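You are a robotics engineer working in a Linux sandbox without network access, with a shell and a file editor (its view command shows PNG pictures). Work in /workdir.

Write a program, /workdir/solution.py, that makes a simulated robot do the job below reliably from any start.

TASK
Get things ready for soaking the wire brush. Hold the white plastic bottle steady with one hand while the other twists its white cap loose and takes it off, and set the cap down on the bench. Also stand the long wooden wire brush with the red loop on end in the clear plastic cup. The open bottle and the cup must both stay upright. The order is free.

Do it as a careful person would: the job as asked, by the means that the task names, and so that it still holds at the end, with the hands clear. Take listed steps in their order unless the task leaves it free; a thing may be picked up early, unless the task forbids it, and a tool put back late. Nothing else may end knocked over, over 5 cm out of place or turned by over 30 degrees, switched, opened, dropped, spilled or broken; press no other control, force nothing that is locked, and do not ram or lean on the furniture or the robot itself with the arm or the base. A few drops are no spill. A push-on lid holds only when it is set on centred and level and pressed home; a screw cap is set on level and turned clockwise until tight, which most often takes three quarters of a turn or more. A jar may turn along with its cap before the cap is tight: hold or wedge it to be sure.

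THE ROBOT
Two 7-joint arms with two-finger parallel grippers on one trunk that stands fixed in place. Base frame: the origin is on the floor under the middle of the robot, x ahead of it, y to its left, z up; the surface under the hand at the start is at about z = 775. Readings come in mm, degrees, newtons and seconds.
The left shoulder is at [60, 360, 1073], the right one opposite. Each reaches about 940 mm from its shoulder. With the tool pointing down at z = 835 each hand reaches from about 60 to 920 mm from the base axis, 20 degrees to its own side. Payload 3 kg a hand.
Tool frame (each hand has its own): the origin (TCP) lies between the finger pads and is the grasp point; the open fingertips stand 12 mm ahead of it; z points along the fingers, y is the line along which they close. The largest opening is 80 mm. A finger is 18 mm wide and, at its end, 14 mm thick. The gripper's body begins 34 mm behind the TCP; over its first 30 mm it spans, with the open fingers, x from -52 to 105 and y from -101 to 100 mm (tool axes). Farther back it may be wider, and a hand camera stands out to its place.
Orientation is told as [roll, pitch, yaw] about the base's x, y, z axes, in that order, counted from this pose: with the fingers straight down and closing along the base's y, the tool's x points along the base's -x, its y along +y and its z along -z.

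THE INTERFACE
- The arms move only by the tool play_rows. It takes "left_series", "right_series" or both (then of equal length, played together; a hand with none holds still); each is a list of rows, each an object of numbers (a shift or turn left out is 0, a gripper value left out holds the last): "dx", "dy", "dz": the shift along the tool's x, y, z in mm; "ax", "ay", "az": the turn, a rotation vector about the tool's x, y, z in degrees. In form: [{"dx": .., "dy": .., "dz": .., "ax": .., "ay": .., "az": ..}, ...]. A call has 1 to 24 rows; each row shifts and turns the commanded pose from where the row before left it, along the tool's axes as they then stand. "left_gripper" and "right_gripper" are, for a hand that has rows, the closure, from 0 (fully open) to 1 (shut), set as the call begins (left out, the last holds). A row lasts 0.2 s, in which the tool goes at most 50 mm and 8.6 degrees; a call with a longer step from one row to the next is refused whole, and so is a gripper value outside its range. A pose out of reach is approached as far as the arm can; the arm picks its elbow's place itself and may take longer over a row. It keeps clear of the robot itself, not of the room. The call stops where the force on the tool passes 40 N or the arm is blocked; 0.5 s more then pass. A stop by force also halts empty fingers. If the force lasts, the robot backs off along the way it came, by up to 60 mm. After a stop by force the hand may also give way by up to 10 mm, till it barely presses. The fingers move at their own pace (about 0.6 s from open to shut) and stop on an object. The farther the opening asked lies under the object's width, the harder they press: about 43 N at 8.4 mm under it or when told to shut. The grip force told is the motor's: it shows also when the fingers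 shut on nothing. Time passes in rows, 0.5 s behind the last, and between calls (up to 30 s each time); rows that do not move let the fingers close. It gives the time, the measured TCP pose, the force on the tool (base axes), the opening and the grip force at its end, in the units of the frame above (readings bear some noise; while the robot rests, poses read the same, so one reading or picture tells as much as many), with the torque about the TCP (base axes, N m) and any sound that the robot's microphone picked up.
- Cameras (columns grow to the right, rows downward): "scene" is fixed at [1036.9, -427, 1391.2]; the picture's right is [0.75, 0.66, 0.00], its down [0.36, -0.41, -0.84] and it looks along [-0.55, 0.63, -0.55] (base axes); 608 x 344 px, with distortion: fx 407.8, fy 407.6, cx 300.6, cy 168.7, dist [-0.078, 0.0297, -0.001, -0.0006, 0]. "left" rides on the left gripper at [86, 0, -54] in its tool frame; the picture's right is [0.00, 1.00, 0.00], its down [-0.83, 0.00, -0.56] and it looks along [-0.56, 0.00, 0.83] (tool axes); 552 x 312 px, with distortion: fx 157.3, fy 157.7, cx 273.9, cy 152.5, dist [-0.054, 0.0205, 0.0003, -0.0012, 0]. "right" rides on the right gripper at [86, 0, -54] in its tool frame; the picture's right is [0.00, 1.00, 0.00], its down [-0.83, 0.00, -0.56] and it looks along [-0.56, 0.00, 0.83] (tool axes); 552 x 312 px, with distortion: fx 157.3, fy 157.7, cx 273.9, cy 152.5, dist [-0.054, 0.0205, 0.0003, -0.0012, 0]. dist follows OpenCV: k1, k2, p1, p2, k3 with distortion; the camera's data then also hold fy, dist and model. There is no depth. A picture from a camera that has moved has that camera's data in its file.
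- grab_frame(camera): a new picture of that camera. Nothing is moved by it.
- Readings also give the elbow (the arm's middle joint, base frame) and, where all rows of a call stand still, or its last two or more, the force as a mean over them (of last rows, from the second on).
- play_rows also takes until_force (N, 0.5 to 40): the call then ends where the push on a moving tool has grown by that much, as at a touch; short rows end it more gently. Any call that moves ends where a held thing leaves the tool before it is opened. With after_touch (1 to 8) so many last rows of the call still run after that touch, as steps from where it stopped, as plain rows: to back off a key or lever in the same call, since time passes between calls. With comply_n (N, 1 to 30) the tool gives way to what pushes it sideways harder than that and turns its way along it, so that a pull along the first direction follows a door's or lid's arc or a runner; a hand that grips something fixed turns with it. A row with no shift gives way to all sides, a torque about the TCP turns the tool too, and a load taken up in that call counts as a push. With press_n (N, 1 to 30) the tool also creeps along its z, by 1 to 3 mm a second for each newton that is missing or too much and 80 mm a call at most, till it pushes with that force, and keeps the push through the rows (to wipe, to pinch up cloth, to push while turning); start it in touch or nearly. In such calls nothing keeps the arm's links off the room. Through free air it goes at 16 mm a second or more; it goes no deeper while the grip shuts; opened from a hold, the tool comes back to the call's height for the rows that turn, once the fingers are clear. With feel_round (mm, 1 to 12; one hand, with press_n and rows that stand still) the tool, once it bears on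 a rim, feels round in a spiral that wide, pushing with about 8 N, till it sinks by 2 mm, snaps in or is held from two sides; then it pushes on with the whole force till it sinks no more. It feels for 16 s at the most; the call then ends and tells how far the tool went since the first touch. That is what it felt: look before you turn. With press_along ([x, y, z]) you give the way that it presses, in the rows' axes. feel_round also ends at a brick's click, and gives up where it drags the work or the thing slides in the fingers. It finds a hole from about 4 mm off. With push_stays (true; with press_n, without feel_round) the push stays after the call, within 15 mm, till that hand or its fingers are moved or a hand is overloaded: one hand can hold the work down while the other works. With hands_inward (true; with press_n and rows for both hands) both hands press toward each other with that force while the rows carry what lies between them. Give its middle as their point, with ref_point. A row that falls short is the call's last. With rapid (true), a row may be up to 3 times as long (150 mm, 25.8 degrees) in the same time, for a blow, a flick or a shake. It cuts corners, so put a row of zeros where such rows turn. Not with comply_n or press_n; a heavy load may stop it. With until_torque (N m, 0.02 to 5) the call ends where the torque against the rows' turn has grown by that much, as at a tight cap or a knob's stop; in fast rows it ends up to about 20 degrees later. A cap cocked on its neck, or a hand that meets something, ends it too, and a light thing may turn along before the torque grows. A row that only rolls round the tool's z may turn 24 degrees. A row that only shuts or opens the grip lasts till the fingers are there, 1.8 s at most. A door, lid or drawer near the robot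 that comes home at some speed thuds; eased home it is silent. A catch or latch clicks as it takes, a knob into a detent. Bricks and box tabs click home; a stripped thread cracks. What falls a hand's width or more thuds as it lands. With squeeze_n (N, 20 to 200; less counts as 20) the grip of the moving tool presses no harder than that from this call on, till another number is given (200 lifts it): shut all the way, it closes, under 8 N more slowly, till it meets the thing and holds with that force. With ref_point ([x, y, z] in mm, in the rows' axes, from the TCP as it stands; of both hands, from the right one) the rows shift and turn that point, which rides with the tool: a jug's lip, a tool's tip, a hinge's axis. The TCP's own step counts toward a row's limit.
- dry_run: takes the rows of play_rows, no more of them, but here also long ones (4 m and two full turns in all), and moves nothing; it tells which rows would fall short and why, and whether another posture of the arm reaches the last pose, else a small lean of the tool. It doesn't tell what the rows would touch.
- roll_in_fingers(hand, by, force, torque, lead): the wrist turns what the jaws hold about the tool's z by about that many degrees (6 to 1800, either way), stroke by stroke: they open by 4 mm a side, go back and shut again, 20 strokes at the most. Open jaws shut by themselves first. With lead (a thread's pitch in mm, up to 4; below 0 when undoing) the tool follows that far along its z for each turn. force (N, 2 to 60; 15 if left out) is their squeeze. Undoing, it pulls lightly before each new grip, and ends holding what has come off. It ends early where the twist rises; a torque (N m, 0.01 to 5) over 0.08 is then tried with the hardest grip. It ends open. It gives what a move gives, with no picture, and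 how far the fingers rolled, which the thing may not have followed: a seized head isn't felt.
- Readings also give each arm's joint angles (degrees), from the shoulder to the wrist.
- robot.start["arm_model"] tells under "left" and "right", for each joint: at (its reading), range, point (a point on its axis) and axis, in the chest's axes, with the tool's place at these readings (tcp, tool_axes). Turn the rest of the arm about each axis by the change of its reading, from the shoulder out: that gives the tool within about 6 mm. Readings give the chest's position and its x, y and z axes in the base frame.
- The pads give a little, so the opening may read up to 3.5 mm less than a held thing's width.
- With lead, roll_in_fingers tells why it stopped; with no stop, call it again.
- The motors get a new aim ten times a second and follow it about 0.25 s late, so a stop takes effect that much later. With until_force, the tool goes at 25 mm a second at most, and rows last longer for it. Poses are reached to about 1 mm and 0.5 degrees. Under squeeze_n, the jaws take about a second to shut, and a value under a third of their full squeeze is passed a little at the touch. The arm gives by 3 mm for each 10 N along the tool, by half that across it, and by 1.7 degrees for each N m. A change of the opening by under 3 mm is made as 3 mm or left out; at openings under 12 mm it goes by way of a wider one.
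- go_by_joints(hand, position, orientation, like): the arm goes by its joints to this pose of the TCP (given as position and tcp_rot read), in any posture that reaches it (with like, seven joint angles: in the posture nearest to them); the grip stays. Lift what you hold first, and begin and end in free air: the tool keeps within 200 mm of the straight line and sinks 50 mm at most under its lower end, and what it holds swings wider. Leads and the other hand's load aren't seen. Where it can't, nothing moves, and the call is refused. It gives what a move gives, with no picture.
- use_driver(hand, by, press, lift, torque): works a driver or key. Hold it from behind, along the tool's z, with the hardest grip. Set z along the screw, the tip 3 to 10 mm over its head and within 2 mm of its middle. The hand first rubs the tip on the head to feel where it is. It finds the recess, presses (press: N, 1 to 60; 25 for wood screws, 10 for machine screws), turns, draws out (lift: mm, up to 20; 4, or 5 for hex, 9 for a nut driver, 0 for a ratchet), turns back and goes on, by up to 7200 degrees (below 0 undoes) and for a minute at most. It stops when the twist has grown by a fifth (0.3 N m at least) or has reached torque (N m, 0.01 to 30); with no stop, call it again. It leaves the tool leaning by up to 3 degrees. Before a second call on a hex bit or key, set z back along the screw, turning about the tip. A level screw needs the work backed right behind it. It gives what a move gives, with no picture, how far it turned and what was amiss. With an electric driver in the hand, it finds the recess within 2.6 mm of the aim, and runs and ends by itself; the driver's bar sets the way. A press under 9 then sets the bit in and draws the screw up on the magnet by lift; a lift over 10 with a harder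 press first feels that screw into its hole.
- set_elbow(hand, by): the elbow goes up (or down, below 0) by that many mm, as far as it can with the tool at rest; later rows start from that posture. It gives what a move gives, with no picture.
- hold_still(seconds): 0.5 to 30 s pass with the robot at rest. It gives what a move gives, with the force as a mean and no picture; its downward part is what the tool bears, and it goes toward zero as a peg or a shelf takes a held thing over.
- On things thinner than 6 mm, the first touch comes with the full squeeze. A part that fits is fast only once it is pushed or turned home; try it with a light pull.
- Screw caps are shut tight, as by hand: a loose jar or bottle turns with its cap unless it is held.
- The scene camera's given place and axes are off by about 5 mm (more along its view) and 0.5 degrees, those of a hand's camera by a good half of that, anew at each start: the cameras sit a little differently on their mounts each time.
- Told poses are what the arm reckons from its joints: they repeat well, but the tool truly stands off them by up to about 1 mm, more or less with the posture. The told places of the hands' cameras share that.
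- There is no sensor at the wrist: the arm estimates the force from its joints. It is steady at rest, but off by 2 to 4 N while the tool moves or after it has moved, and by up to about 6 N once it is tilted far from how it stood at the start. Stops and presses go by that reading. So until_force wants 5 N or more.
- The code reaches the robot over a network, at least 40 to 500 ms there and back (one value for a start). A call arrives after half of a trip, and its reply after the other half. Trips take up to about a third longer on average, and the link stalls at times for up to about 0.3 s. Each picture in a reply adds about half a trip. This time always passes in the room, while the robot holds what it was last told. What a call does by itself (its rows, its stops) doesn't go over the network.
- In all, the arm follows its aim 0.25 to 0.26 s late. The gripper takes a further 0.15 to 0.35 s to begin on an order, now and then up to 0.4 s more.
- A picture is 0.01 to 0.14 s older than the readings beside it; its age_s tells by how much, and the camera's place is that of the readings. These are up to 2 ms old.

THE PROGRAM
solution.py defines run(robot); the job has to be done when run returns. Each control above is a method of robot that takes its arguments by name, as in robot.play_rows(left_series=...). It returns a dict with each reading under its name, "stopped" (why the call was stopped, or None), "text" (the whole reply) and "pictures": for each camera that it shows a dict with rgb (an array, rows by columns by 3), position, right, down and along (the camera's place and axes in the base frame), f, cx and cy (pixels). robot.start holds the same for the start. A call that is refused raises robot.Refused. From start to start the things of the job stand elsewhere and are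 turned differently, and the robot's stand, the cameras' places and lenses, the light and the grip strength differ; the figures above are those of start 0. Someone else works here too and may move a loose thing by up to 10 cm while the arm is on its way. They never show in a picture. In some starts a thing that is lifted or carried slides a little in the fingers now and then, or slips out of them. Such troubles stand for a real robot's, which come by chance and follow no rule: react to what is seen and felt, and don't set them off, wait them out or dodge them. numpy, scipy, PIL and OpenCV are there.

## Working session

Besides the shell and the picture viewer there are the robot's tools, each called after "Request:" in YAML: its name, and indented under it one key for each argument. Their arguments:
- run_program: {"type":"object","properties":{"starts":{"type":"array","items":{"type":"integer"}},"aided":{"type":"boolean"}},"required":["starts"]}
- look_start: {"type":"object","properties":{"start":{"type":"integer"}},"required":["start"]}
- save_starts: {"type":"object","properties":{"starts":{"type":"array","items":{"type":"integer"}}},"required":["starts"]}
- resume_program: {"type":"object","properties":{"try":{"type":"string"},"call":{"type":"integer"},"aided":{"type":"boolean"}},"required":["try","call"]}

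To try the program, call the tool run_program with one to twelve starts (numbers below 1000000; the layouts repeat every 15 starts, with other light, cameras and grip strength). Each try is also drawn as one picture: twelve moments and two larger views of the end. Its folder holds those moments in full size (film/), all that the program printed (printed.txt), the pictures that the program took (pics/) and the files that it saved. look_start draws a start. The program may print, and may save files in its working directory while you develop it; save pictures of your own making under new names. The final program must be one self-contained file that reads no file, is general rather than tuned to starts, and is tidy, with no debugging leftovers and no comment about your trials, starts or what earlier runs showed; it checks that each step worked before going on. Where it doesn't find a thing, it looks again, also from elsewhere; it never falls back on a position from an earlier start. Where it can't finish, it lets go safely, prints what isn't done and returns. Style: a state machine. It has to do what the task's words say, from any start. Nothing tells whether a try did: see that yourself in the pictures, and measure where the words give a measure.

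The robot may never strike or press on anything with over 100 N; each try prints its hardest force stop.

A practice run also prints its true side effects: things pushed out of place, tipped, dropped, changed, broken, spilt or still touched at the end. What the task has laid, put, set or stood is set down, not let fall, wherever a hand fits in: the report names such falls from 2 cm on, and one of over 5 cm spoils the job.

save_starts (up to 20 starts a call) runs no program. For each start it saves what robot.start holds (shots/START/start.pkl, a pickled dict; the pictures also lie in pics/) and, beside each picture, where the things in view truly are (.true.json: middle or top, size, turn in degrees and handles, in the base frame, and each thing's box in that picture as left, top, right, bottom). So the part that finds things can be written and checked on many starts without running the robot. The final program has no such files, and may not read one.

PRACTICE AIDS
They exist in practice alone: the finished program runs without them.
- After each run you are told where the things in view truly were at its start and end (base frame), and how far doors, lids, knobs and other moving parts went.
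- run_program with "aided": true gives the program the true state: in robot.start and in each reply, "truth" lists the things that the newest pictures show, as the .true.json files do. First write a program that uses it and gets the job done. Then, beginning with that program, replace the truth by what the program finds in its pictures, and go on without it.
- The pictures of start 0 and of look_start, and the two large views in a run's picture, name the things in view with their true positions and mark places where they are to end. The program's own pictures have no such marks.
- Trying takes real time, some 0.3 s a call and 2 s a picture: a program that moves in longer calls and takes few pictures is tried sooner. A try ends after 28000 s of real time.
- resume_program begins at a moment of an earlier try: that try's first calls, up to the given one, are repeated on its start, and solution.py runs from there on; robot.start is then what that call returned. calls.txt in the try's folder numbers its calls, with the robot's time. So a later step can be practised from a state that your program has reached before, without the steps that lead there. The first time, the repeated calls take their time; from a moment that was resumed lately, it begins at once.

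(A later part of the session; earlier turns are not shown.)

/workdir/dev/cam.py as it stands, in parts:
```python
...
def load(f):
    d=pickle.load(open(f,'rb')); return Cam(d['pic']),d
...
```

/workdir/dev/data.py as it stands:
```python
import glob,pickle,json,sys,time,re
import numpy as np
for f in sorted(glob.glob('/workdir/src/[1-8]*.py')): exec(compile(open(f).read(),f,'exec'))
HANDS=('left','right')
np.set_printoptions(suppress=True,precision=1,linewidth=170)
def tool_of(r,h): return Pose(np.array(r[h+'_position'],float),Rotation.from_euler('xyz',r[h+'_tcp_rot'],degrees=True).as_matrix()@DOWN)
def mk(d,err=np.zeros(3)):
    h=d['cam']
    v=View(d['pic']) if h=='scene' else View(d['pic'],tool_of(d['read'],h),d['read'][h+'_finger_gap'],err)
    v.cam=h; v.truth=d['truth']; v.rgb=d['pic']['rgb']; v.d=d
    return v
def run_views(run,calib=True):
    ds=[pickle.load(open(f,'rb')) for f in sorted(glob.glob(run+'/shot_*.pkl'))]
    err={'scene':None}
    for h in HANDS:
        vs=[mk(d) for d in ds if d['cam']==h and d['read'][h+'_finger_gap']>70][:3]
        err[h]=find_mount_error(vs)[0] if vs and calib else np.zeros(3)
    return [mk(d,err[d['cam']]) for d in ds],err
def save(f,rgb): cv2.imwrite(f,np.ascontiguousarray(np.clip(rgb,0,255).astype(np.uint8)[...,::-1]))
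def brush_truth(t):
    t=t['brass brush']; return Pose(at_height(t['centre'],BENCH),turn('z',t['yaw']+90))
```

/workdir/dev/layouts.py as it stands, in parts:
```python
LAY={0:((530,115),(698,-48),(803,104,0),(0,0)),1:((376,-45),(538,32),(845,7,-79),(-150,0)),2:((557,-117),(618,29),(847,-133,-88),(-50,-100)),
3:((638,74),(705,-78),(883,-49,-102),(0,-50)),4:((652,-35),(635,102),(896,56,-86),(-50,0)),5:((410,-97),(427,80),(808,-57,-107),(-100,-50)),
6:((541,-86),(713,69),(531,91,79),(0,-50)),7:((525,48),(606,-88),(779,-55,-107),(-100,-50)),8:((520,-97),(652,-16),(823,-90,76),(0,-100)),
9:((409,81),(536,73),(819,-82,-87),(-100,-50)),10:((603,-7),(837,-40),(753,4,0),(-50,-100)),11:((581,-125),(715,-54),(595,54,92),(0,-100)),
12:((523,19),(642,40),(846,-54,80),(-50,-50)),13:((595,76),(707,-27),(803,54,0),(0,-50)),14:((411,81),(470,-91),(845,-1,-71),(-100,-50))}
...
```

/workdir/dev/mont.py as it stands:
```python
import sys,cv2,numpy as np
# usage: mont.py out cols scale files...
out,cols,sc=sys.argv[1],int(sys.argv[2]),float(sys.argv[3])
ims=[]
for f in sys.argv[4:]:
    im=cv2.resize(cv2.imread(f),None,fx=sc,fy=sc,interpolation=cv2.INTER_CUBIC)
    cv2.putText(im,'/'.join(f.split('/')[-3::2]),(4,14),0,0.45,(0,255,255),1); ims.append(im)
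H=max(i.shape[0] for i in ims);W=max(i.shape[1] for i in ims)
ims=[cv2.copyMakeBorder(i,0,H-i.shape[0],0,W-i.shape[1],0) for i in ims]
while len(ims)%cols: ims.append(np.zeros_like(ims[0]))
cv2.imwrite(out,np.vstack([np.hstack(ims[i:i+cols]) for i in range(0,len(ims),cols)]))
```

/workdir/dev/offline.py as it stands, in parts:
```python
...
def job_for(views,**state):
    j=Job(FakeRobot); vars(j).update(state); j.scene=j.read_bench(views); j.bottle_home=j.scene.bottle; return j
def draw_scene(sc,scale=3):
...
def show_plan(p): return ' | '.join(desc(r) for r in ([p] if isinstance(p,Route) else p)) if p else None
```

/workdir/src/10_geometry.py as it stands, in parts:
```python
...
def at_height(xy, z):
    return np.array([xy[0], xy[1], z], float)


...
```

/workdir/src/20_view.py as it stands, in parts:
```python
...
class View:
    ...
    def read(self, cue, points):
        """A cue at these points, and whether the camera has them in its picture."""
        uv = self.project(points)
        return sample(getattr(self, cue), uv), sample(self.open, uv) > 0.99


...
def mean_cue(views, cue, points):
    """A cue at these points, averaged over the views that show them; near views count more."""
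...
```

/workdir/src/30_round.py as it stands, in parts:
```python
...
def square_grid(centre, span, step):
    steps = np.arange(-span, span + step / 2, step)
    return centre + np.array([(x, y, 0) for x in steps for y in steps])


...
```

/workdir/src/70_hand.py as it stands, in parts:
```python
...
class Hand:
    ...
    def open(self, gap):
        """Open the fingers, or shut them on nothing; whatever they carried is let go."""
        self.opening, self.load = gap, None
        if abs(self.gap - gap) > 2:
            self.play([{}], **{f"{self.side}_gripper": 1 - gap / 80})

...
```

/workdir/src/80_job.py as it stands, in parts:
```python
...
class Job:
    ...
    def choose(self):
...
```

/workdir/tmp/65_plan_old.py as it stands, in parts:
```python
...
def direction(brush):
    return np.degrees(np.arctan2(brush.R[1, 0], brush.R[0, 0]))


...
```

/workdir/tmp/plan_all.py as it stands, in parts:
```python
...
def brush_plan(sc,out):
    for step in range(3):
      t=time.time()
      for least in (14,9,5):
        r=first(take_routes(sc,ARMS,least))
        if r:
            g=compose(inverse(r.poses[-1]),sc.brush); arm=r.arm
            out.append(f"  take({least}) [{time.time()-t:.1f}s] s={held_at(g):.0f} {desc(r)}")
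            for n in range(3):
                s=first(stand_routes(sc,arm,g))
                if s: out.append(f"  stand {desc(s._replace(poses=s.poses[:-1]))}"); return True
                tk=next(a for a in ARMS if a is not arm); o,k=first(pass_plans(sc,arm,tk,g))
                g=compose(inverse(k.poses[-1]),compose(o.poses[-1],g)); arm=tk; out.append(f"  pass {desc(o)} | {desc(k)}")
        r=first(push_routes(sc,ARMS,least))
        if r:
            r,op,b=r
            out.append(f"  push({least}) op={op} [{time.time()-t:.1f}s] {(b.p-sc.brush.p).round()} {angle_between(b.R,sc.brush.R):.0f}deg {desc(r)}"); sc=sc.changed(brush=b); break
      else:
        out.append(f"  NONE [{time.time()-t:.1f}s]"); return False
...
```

View /workdir/tmp/m.png

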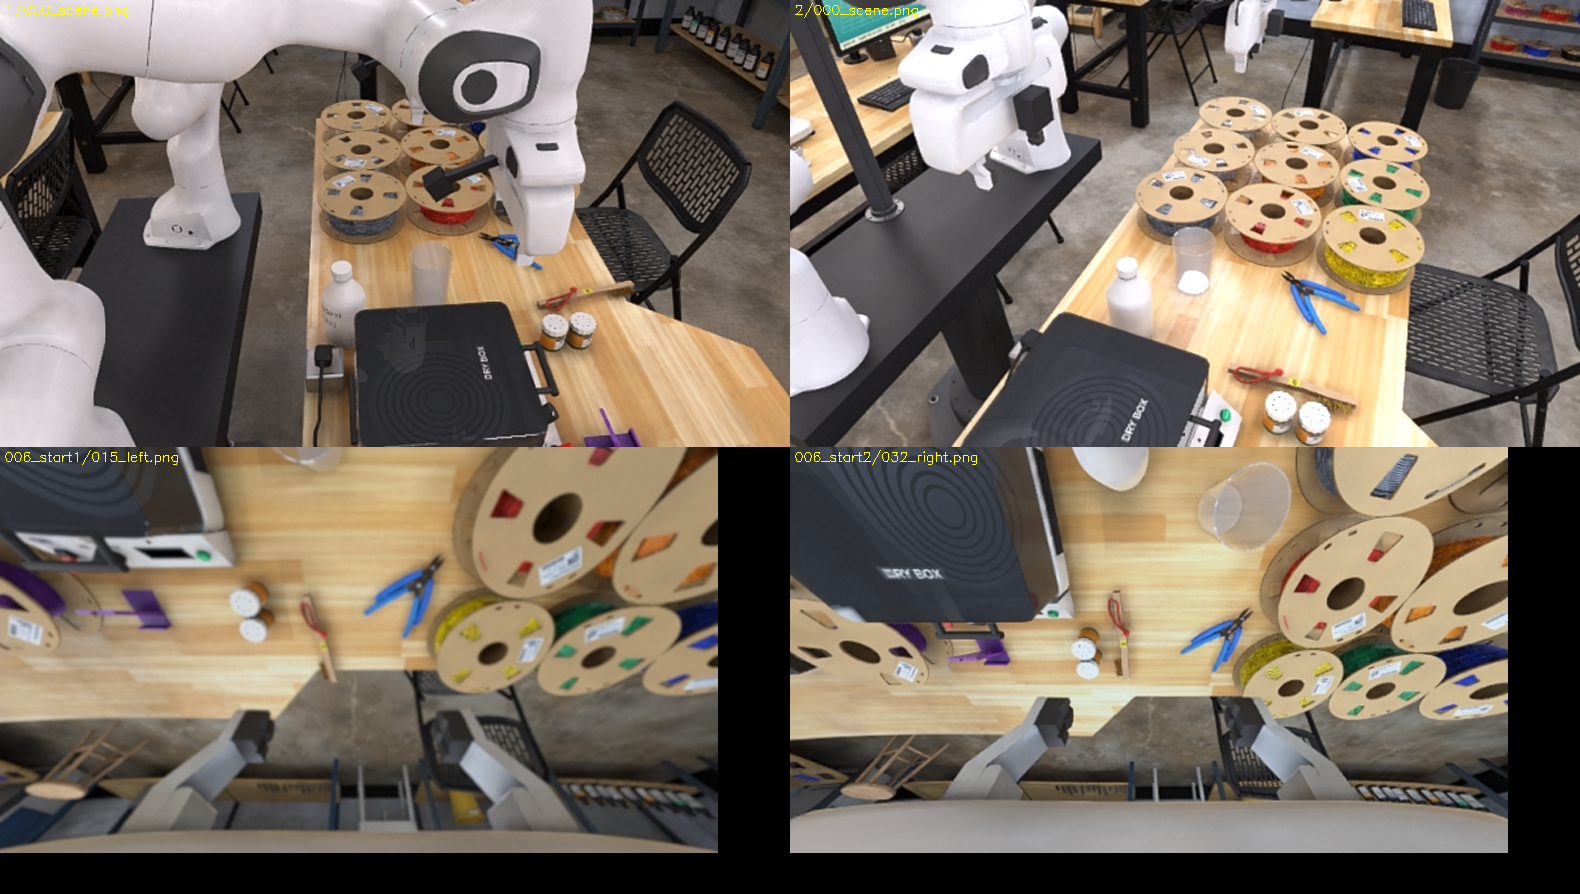

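```bash
cd /workdir && for f in dev/data.py dev/hook.py; do echo "def direction(b): return np.degrees(np.arctan2(b.R[1,0],b.R[0,0]))" >> $f; done; cat > tmp/t1.py <<'EOF'
exec(open('/workdir/dev/offline.py').read())
for run in sys.argv[1:]:
    vs,err=run_views(run); vs=[v for v in vs if v.cam!='scene' and 1050<v.tool.p[2]<1130 and abs(abs(v.tool.p[1])-110)<40]
    t=time.time(); j=job_for(vs); sc=j.scene; t1=time.time()-t
    pts=np.vstack([square_grid(at_height(sc.cup, z), 66, 3) for z in range(894, 966, 4)]); m=mean_cue(vs,'red',pts)
    print(run,len(vs),sc.bottle,sc.cup,sc.brush and (sc.brush.p,round(direction(sc.brush))),'red',m.max().round(2),pts[m.argmax()],f'{t1:.1f}s',LAY[int(run.split('start')[1])%15])
    save('tmp/room_'+run.split('start')[1]+'.png',draw_scene(sc))
    for off in (False,True):
        j.cap_off=off; t=time.time(); st=j.choose(); print('   ',st.name,re.sub(r' q=\[[^]]*\]','',str(show_plan(j.plan))),f'{time.time()-t:.1f}s',flush=True)
EOF
export OMP_NUM_THREADS=1; (python tmp/t1.py runs/009_start0 runs/006_start1 runs/006_start2 > tmp/a.txt 2>&1 &  python tmp/t1.py runs/006_start4 runs/006_start5 runs/006_start6 > tmp/b.txt 2>&1; wait); cat tmp/a.txt tmp/b.txt; python dev/mont.py tmp/m.png 3 0.9 tmp/room_{0,1,2,4,5,6}.png
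```

```text
runs/009_start0 6 [530. 116. 775.] [697.5 -49.8 775. ] (array([799.6, 105.2, 775. ]), 90) red 0.35 [715.5 -16.8 962. ] 4.6s ((530, 115), (698, -48), (803, 104, 0), (0, 0))
    HOLD_BOTTLE left p=[522. 117. 868.] yaw=-5 tilt=70 m=25 | right p=[530. 116. 934.] yaw=-150 tilt=0 m=27 1.2s
    TAKE_BRUSH left p=[797. 103. 790.] yaw=-96 tilt=8 m=21 1.1s
runs/006_start1 8 [376.5 -45.5 775. ] [538.   31.5 775. ] (array([844.7,   8.7, 775. ]), 11) red 0.24 [550.   97.5 962. ] 6.2s ((376, -45), (538, 32), (845, 7, -79), (-150, 0))
    PUSH_BRUSH left p=[750.  32. 792.] yaw=75 tilt=20 m=20 30.8s
    PUSH_BRUSH left p=[750.  32. 792.] yaw=75 tilt=20 m=20 7.5s
runs/006_start2 8 [ 557.5 -118.2  775. ] [616.5  28.5 775. ] (array([ 846.8, -132.9,  775. ]), 2) red 0.42 [577.5  79.5 938. ] 5.4s ((557, -117), (618, 29), (847, -133, -88), (-50, -100))
    FINISH None 22.9s
    FINISH None 11.4s
runs/006_start4 8 [651.8 -36.5 775. ] [634.  100.8 775. ] (array([897.6,  56.1, 775. ]), 4) red 0.4 [577.  148.8 942. ] 6.0s ((652, -35), (635, 102), (896, 56, -86), (-50, 0))
    TAKE_BRUSH left p=[822.  46. 792.] yaw=-176 tilt=24 m=26 13.4s
    TAKE_BRUSH left p=[822.  46. 792.] yaw=-176 tilt=24 m=26 0.7s
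runs/006_start5 8 [410.  -98.5 775. ] [427.2  79.8 775. ] (array([809.5, -56.4, 775. ]), -18) red 0.31 [484.2 145.8 962. ] 6.0s ((410, -97), (427, 80), (808, -57, -107), (-100, -50))
    HOLD_BOTTLE left p=[403. -94. 868.] yaw=-35 tilt=70 m=21 | right p=[410. -98. 934.] yaw=180 tilt=0 m=26 1.3s
    TAKE_BRUSH right p=[730. -37. 791.] yaw=162 tilt=20 m=36 0.8s
runs/006_start6 8 [541.  -86.5 775. ] [711.5  68.8 775. ] (array([529.6,  90.1, 775. ]), 169) red 0.31 [693.5 128.8 894. ] 5.5s ((541, -86), (713, 69), (531, 91, 79), (0, -50))
    HOLD_BOTTLE left p=[538. -79. 868.] yaw=-70 tilt=70 m=32 | right p=[541. -86. 934.] yaw=145 tilt=0 m=27 0.9s
    TAKE_BRUSH right p=[462. 111. 792.] yaw=-179 tilt=28 m=13 1.0s
```

View /workdir/tmp/m.png

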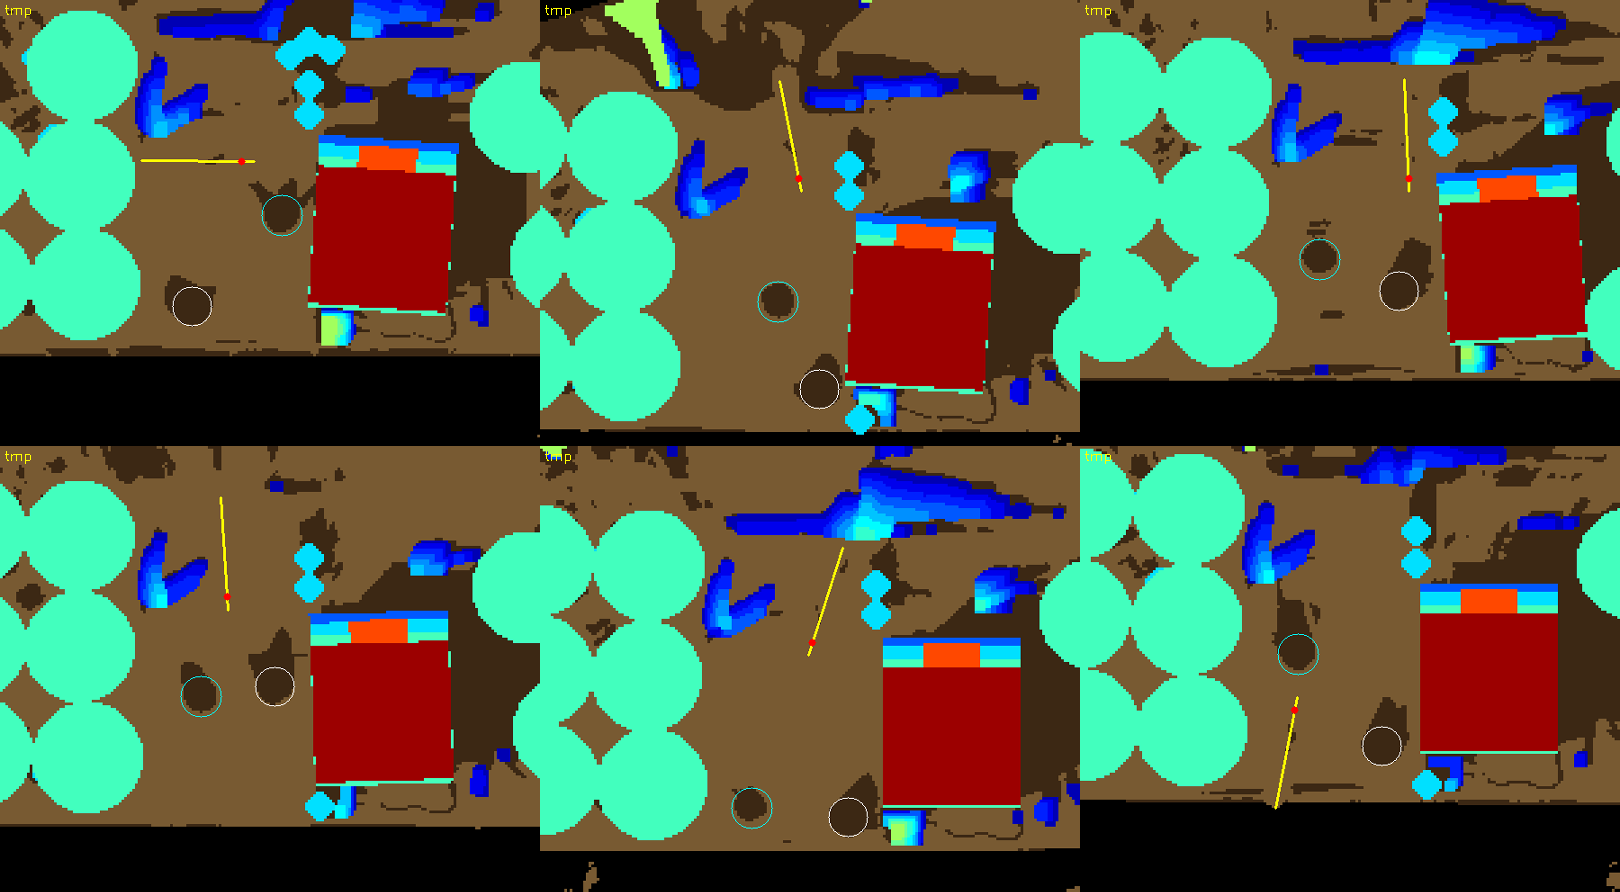

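```bash
cd /workdir && python - <<'EOF'
import pickle,glob
d=pickle.load(open(sorted(glob.glob('runs/009_start0/shot_*'))[-1],'rb'))
for k,t in d['truth'].items():
    if any(w in k for w in('dryer','canister','grey','cutters','stand')): print(k,{a:b for a,b in t.items() if a in('centre','size','yaw','top')})
EOF
python dev/mont.py tmp/m.png 2 1.6 $(ls runs/009_start0/pics/*left.png | tail -3|head -2) $(ls runs/009_start0/pics/*right.png | tail -3|head -2) runs/007_start9/pics/057_right.png shots/7/pics/000_scene.png
```

```text
filament dryer plug {'centre': [490.0, -140.0, 830.0], 'size': [28.0, 32.0, 26.0], 'yaw': -6.0}
filament dryer lid {'centre': [670.0, -240.0, 888.0]}
grey filament spool {'centre': [572.0, 314.0, 808.0], 'size': [200.0, 200.0, 66.0], 'yaw': -10.0}
filament dryer {'centre': [685.0, -240.0, 808.0], 'size': [250.0, 311.0, 66.0], 'yaw': 90.0}
filament dryer cord {'centre': [490.0, -287.0, 790.0]}
flush cutters handle {'centre': [876.0, 152.0, 780.0]}
flush cutters {'centre': [918.0, 186.0, 780.0], 'size': [61.0, 122.0, 10.0], 'yaw': 57.0}
filament dryer start button {'centre': [818.0, -142.0, 819.0]}
spent desiccant canister {'centre': [940.0, -100.0, 801.0], 'size': [45.0, 45.0, 52.0], 'yaw': 70.0}
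untrimmed phone stand {'centre': [920.0, -320.0, 815.0], 'size': [55.0, 75.0, 81.0], 'yaw': 90.0}
```

View /workdir/tmp/m.png

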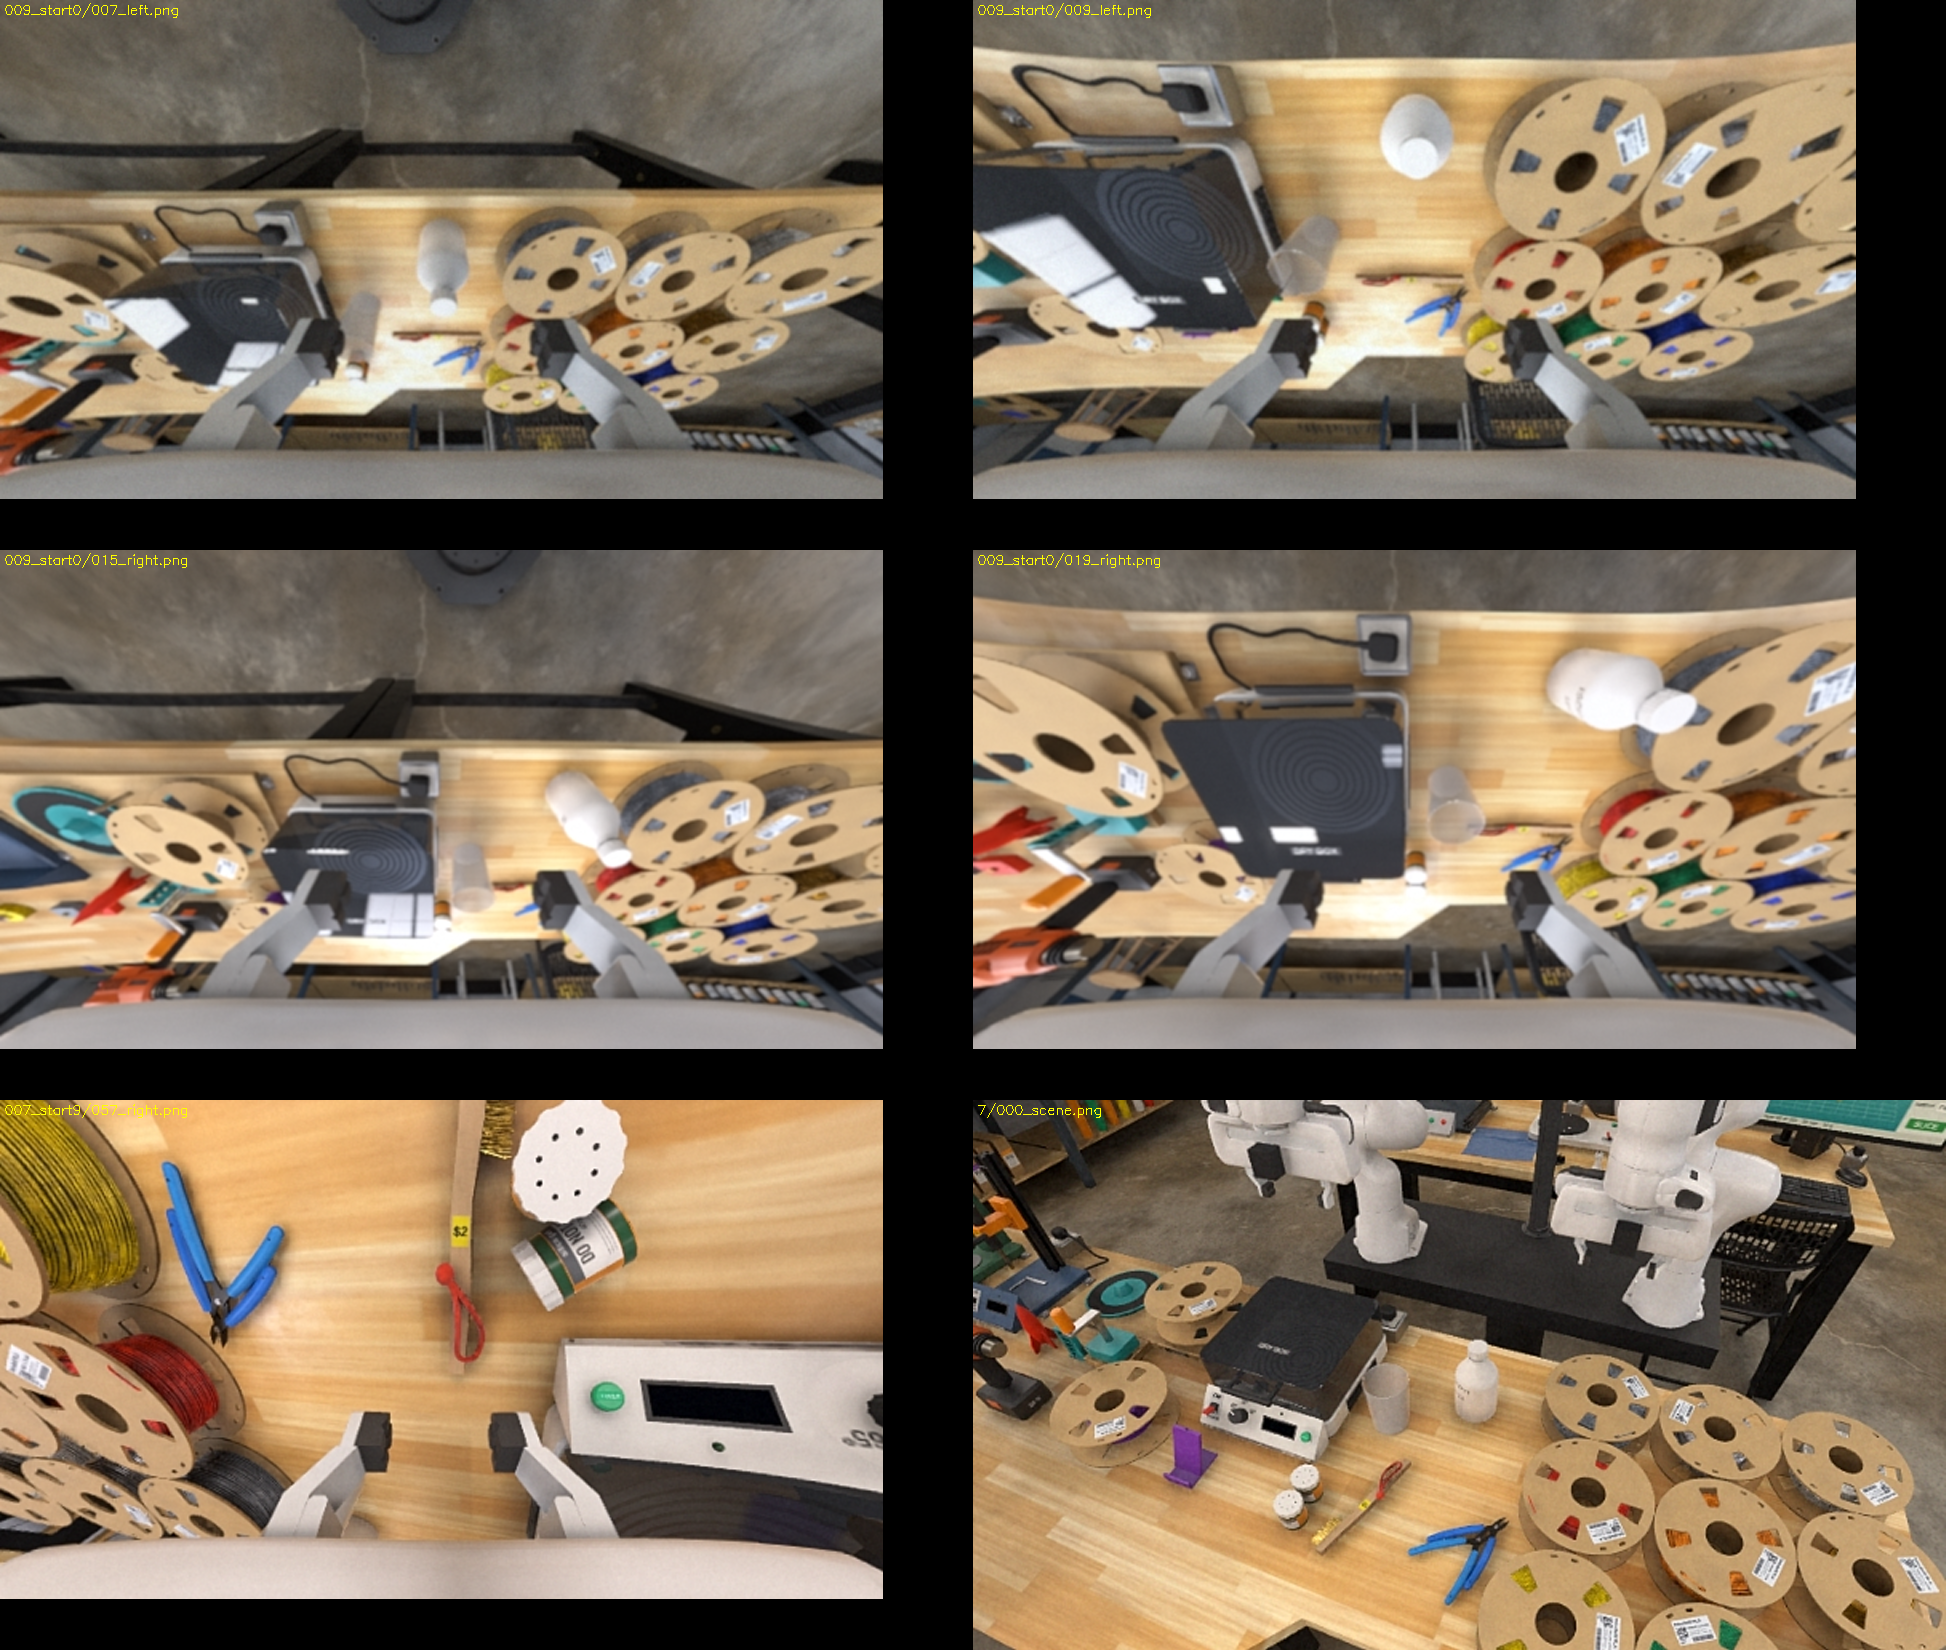

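```bash
cd /workdir && ls -la . src dev tmp | head -120 && wc -l src/*.py && cat dev/build.sh
```

```text
.:
total 112
drwxr-xr-x  9 agent agent  4096 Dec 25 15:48 .
drwxr-xr-x 22 root  root   4096 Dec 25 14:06 ..
drwxr-xr-x  2 agent agent  4096 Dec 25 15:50 dev
drwxr-xr-x  2 agent agent  4096 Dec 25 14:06 pics
drwxr-xr-x 19 agent agent  4096 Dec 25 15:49 runs
drwxr-xr-x 22 agent agent  4096 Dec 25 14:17 shots
-rw-r--r--  1 agent agent 75364 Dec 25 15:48 solution.py
drwxr-xr-x  2 agent agent  4096 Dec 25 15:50 src
drwxr-xr-x  3 agent agent  4096 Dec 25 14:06 start0
drwxr-xr-x  2 agent agent  4096 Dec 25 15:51 tmp

dev:
total 56
drwxr-xr-x 2 agent agent 4096 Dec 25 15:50 .
drwxr-xr-x 9 agent agent 4096 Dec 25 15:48 ..
-rw-r--r-- 1 agent agent 2831 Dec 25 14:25 base.py
-rwxr-xr-x 1 agent agent  160 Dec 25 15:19 build.sh
-rw-r--r-- 1 agent agent 1483 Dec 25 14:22 cam.py
-rw-r--r-- 1 agent agent 1228 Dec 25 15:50 data.py
-rw-r--r-- 1 agent agent 2866 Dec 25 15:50 hook.py
-rw-r--r-- 1 agent agent 3209 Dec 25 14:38 kin.py
-rw-r--r-- 1 agent agent 1874 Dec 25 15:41 layouts.py
-rw-r--r-- 1 agent agent  609 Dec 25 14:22 mont.py
-rw-r--r-- 1 agent agent 1205 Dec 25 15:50 offline.py
-rw-r--r-- 1 agent agent  838 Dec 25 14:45 p1.py
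-rw-r--r-- 1 agent agent 2043 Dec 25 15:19 p2.py
-rw-r--r-- 1 agent agent 1878 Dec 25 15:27 p3.py

src:
total 96
drwxr-xr-x 2 agent agent  4096 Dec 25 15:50 .
drwxr-xr-x 9 agent agent  4096 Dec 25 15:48 ..
-rw-r--r-- 1 agent agent  2181 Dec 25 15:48 10_geometry.py
-rw-r--r-- 1 agent agent  6712 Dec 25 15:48 20_view.py
-rw-r--r-- 1 agent agent  3664 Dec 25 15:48 30_round.py
-rw-r--r-- 1 agent agent  4780 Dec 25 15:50 40_brush.py
-rw-r--r-- 1 agent agent  7971 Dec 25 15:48 50_room.py
-rw-r--r-- 1 agent agent  5275 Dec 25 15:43 60_arm.py
-rw-r--r-- 1 agent agent 17662 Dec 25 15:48 65_plan.py
-rw-r--r-- 1 agent agent  6465 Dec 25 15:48 70_hand.py
-rw-r--r-- 1 agent agent 17876 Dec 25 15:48 80_job.py

tmp:
total 11000
drwxr-xr-x 2 agent agent    4096 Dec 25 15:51 .
drwxr-xr-x 9 agent agent    4096 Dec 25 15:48 ..
-rw-r--r-- 1 agent agent   13808 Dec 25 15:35 65_plan_old.py
-rw-r--r-- 1 agent agent 1433426 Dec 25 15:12 a.png
-rw-r--r-- 1 agent agent     887 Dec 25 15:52 a.txt
-rw-r--r-- 1 agent agent  334247 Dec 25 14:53 b.png
-rw-r--r-- 1 agent agent    1028 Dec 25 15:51 b.txt
-rw-r--r-- 1 agent agent    1291 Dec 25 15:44 dbg.py
-rw-r--r-- 1 agent agent     703 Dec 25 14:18 list.py
-rw-r--r-- 1 agent agent 3754715 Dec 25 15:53 m.png
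-rw-r--r-- 1 agent agent 2181007 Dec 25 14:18 m0.png
-rw-r--r-- 1 agent agent 1134409 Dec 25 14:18 m12.png
-rw-r--r-- 1 agent agent 2194063 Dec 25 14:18 m6.png
-rw-r--r-- 1 agent agent    1029 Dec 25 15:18 o1
-rw-r--r-- 1 agent agent     481 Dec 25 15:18 o2
-rw-r--r-- 1 agent agent    1344 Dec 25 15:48 plan_all.py
-rw-r--r-- 1 agent agent    1101 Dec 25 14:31 prof.py
-rw-r--r-- 1 agent agent     611 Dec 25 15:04 room.py
-rw-r--r-- 1 agent agent   22937 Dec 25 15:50 room_0.png
-rw-r--r-- 1 agent agent   26265 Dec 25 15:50 room_1.png
-rw-r--r-- 1 agent agent   22979 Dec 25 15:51 room_2.png
-rw-r--r-- 1 agent agent   21529 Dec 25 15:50 room_4.png
-rw-r--r-- 1 agent agent   24445 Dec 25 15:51 room_5.png
-rw-r--r-- 1 agent agent   22673 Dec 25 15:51 room_6.png
-rw-r--r-- 1 agent agent    1231 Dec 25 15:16 t.py
-rw-r--r-- 1 agent agent     806 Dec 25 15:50 t1.py
-rw-r--r-- 1 agent agent     595 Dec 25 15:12 t2.py
   82 src/10_geometry.py
  138 src/20_view.py
   75 src/30_round.py
   88 src/40_brush.py
  151 src/50_room.py
  102 src/60_arm.py
  320 src/65_plan.py
  161 src/70_hand.py
  403 src/80_job.py
 1520 total
#!/bin/bash
# build.sh [extra files...]
cd /workdir; cat src/*.py "$@" > solution.py; python -m py_compile solution.py && wc -l solution.py; rm -rf __pycache__
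```

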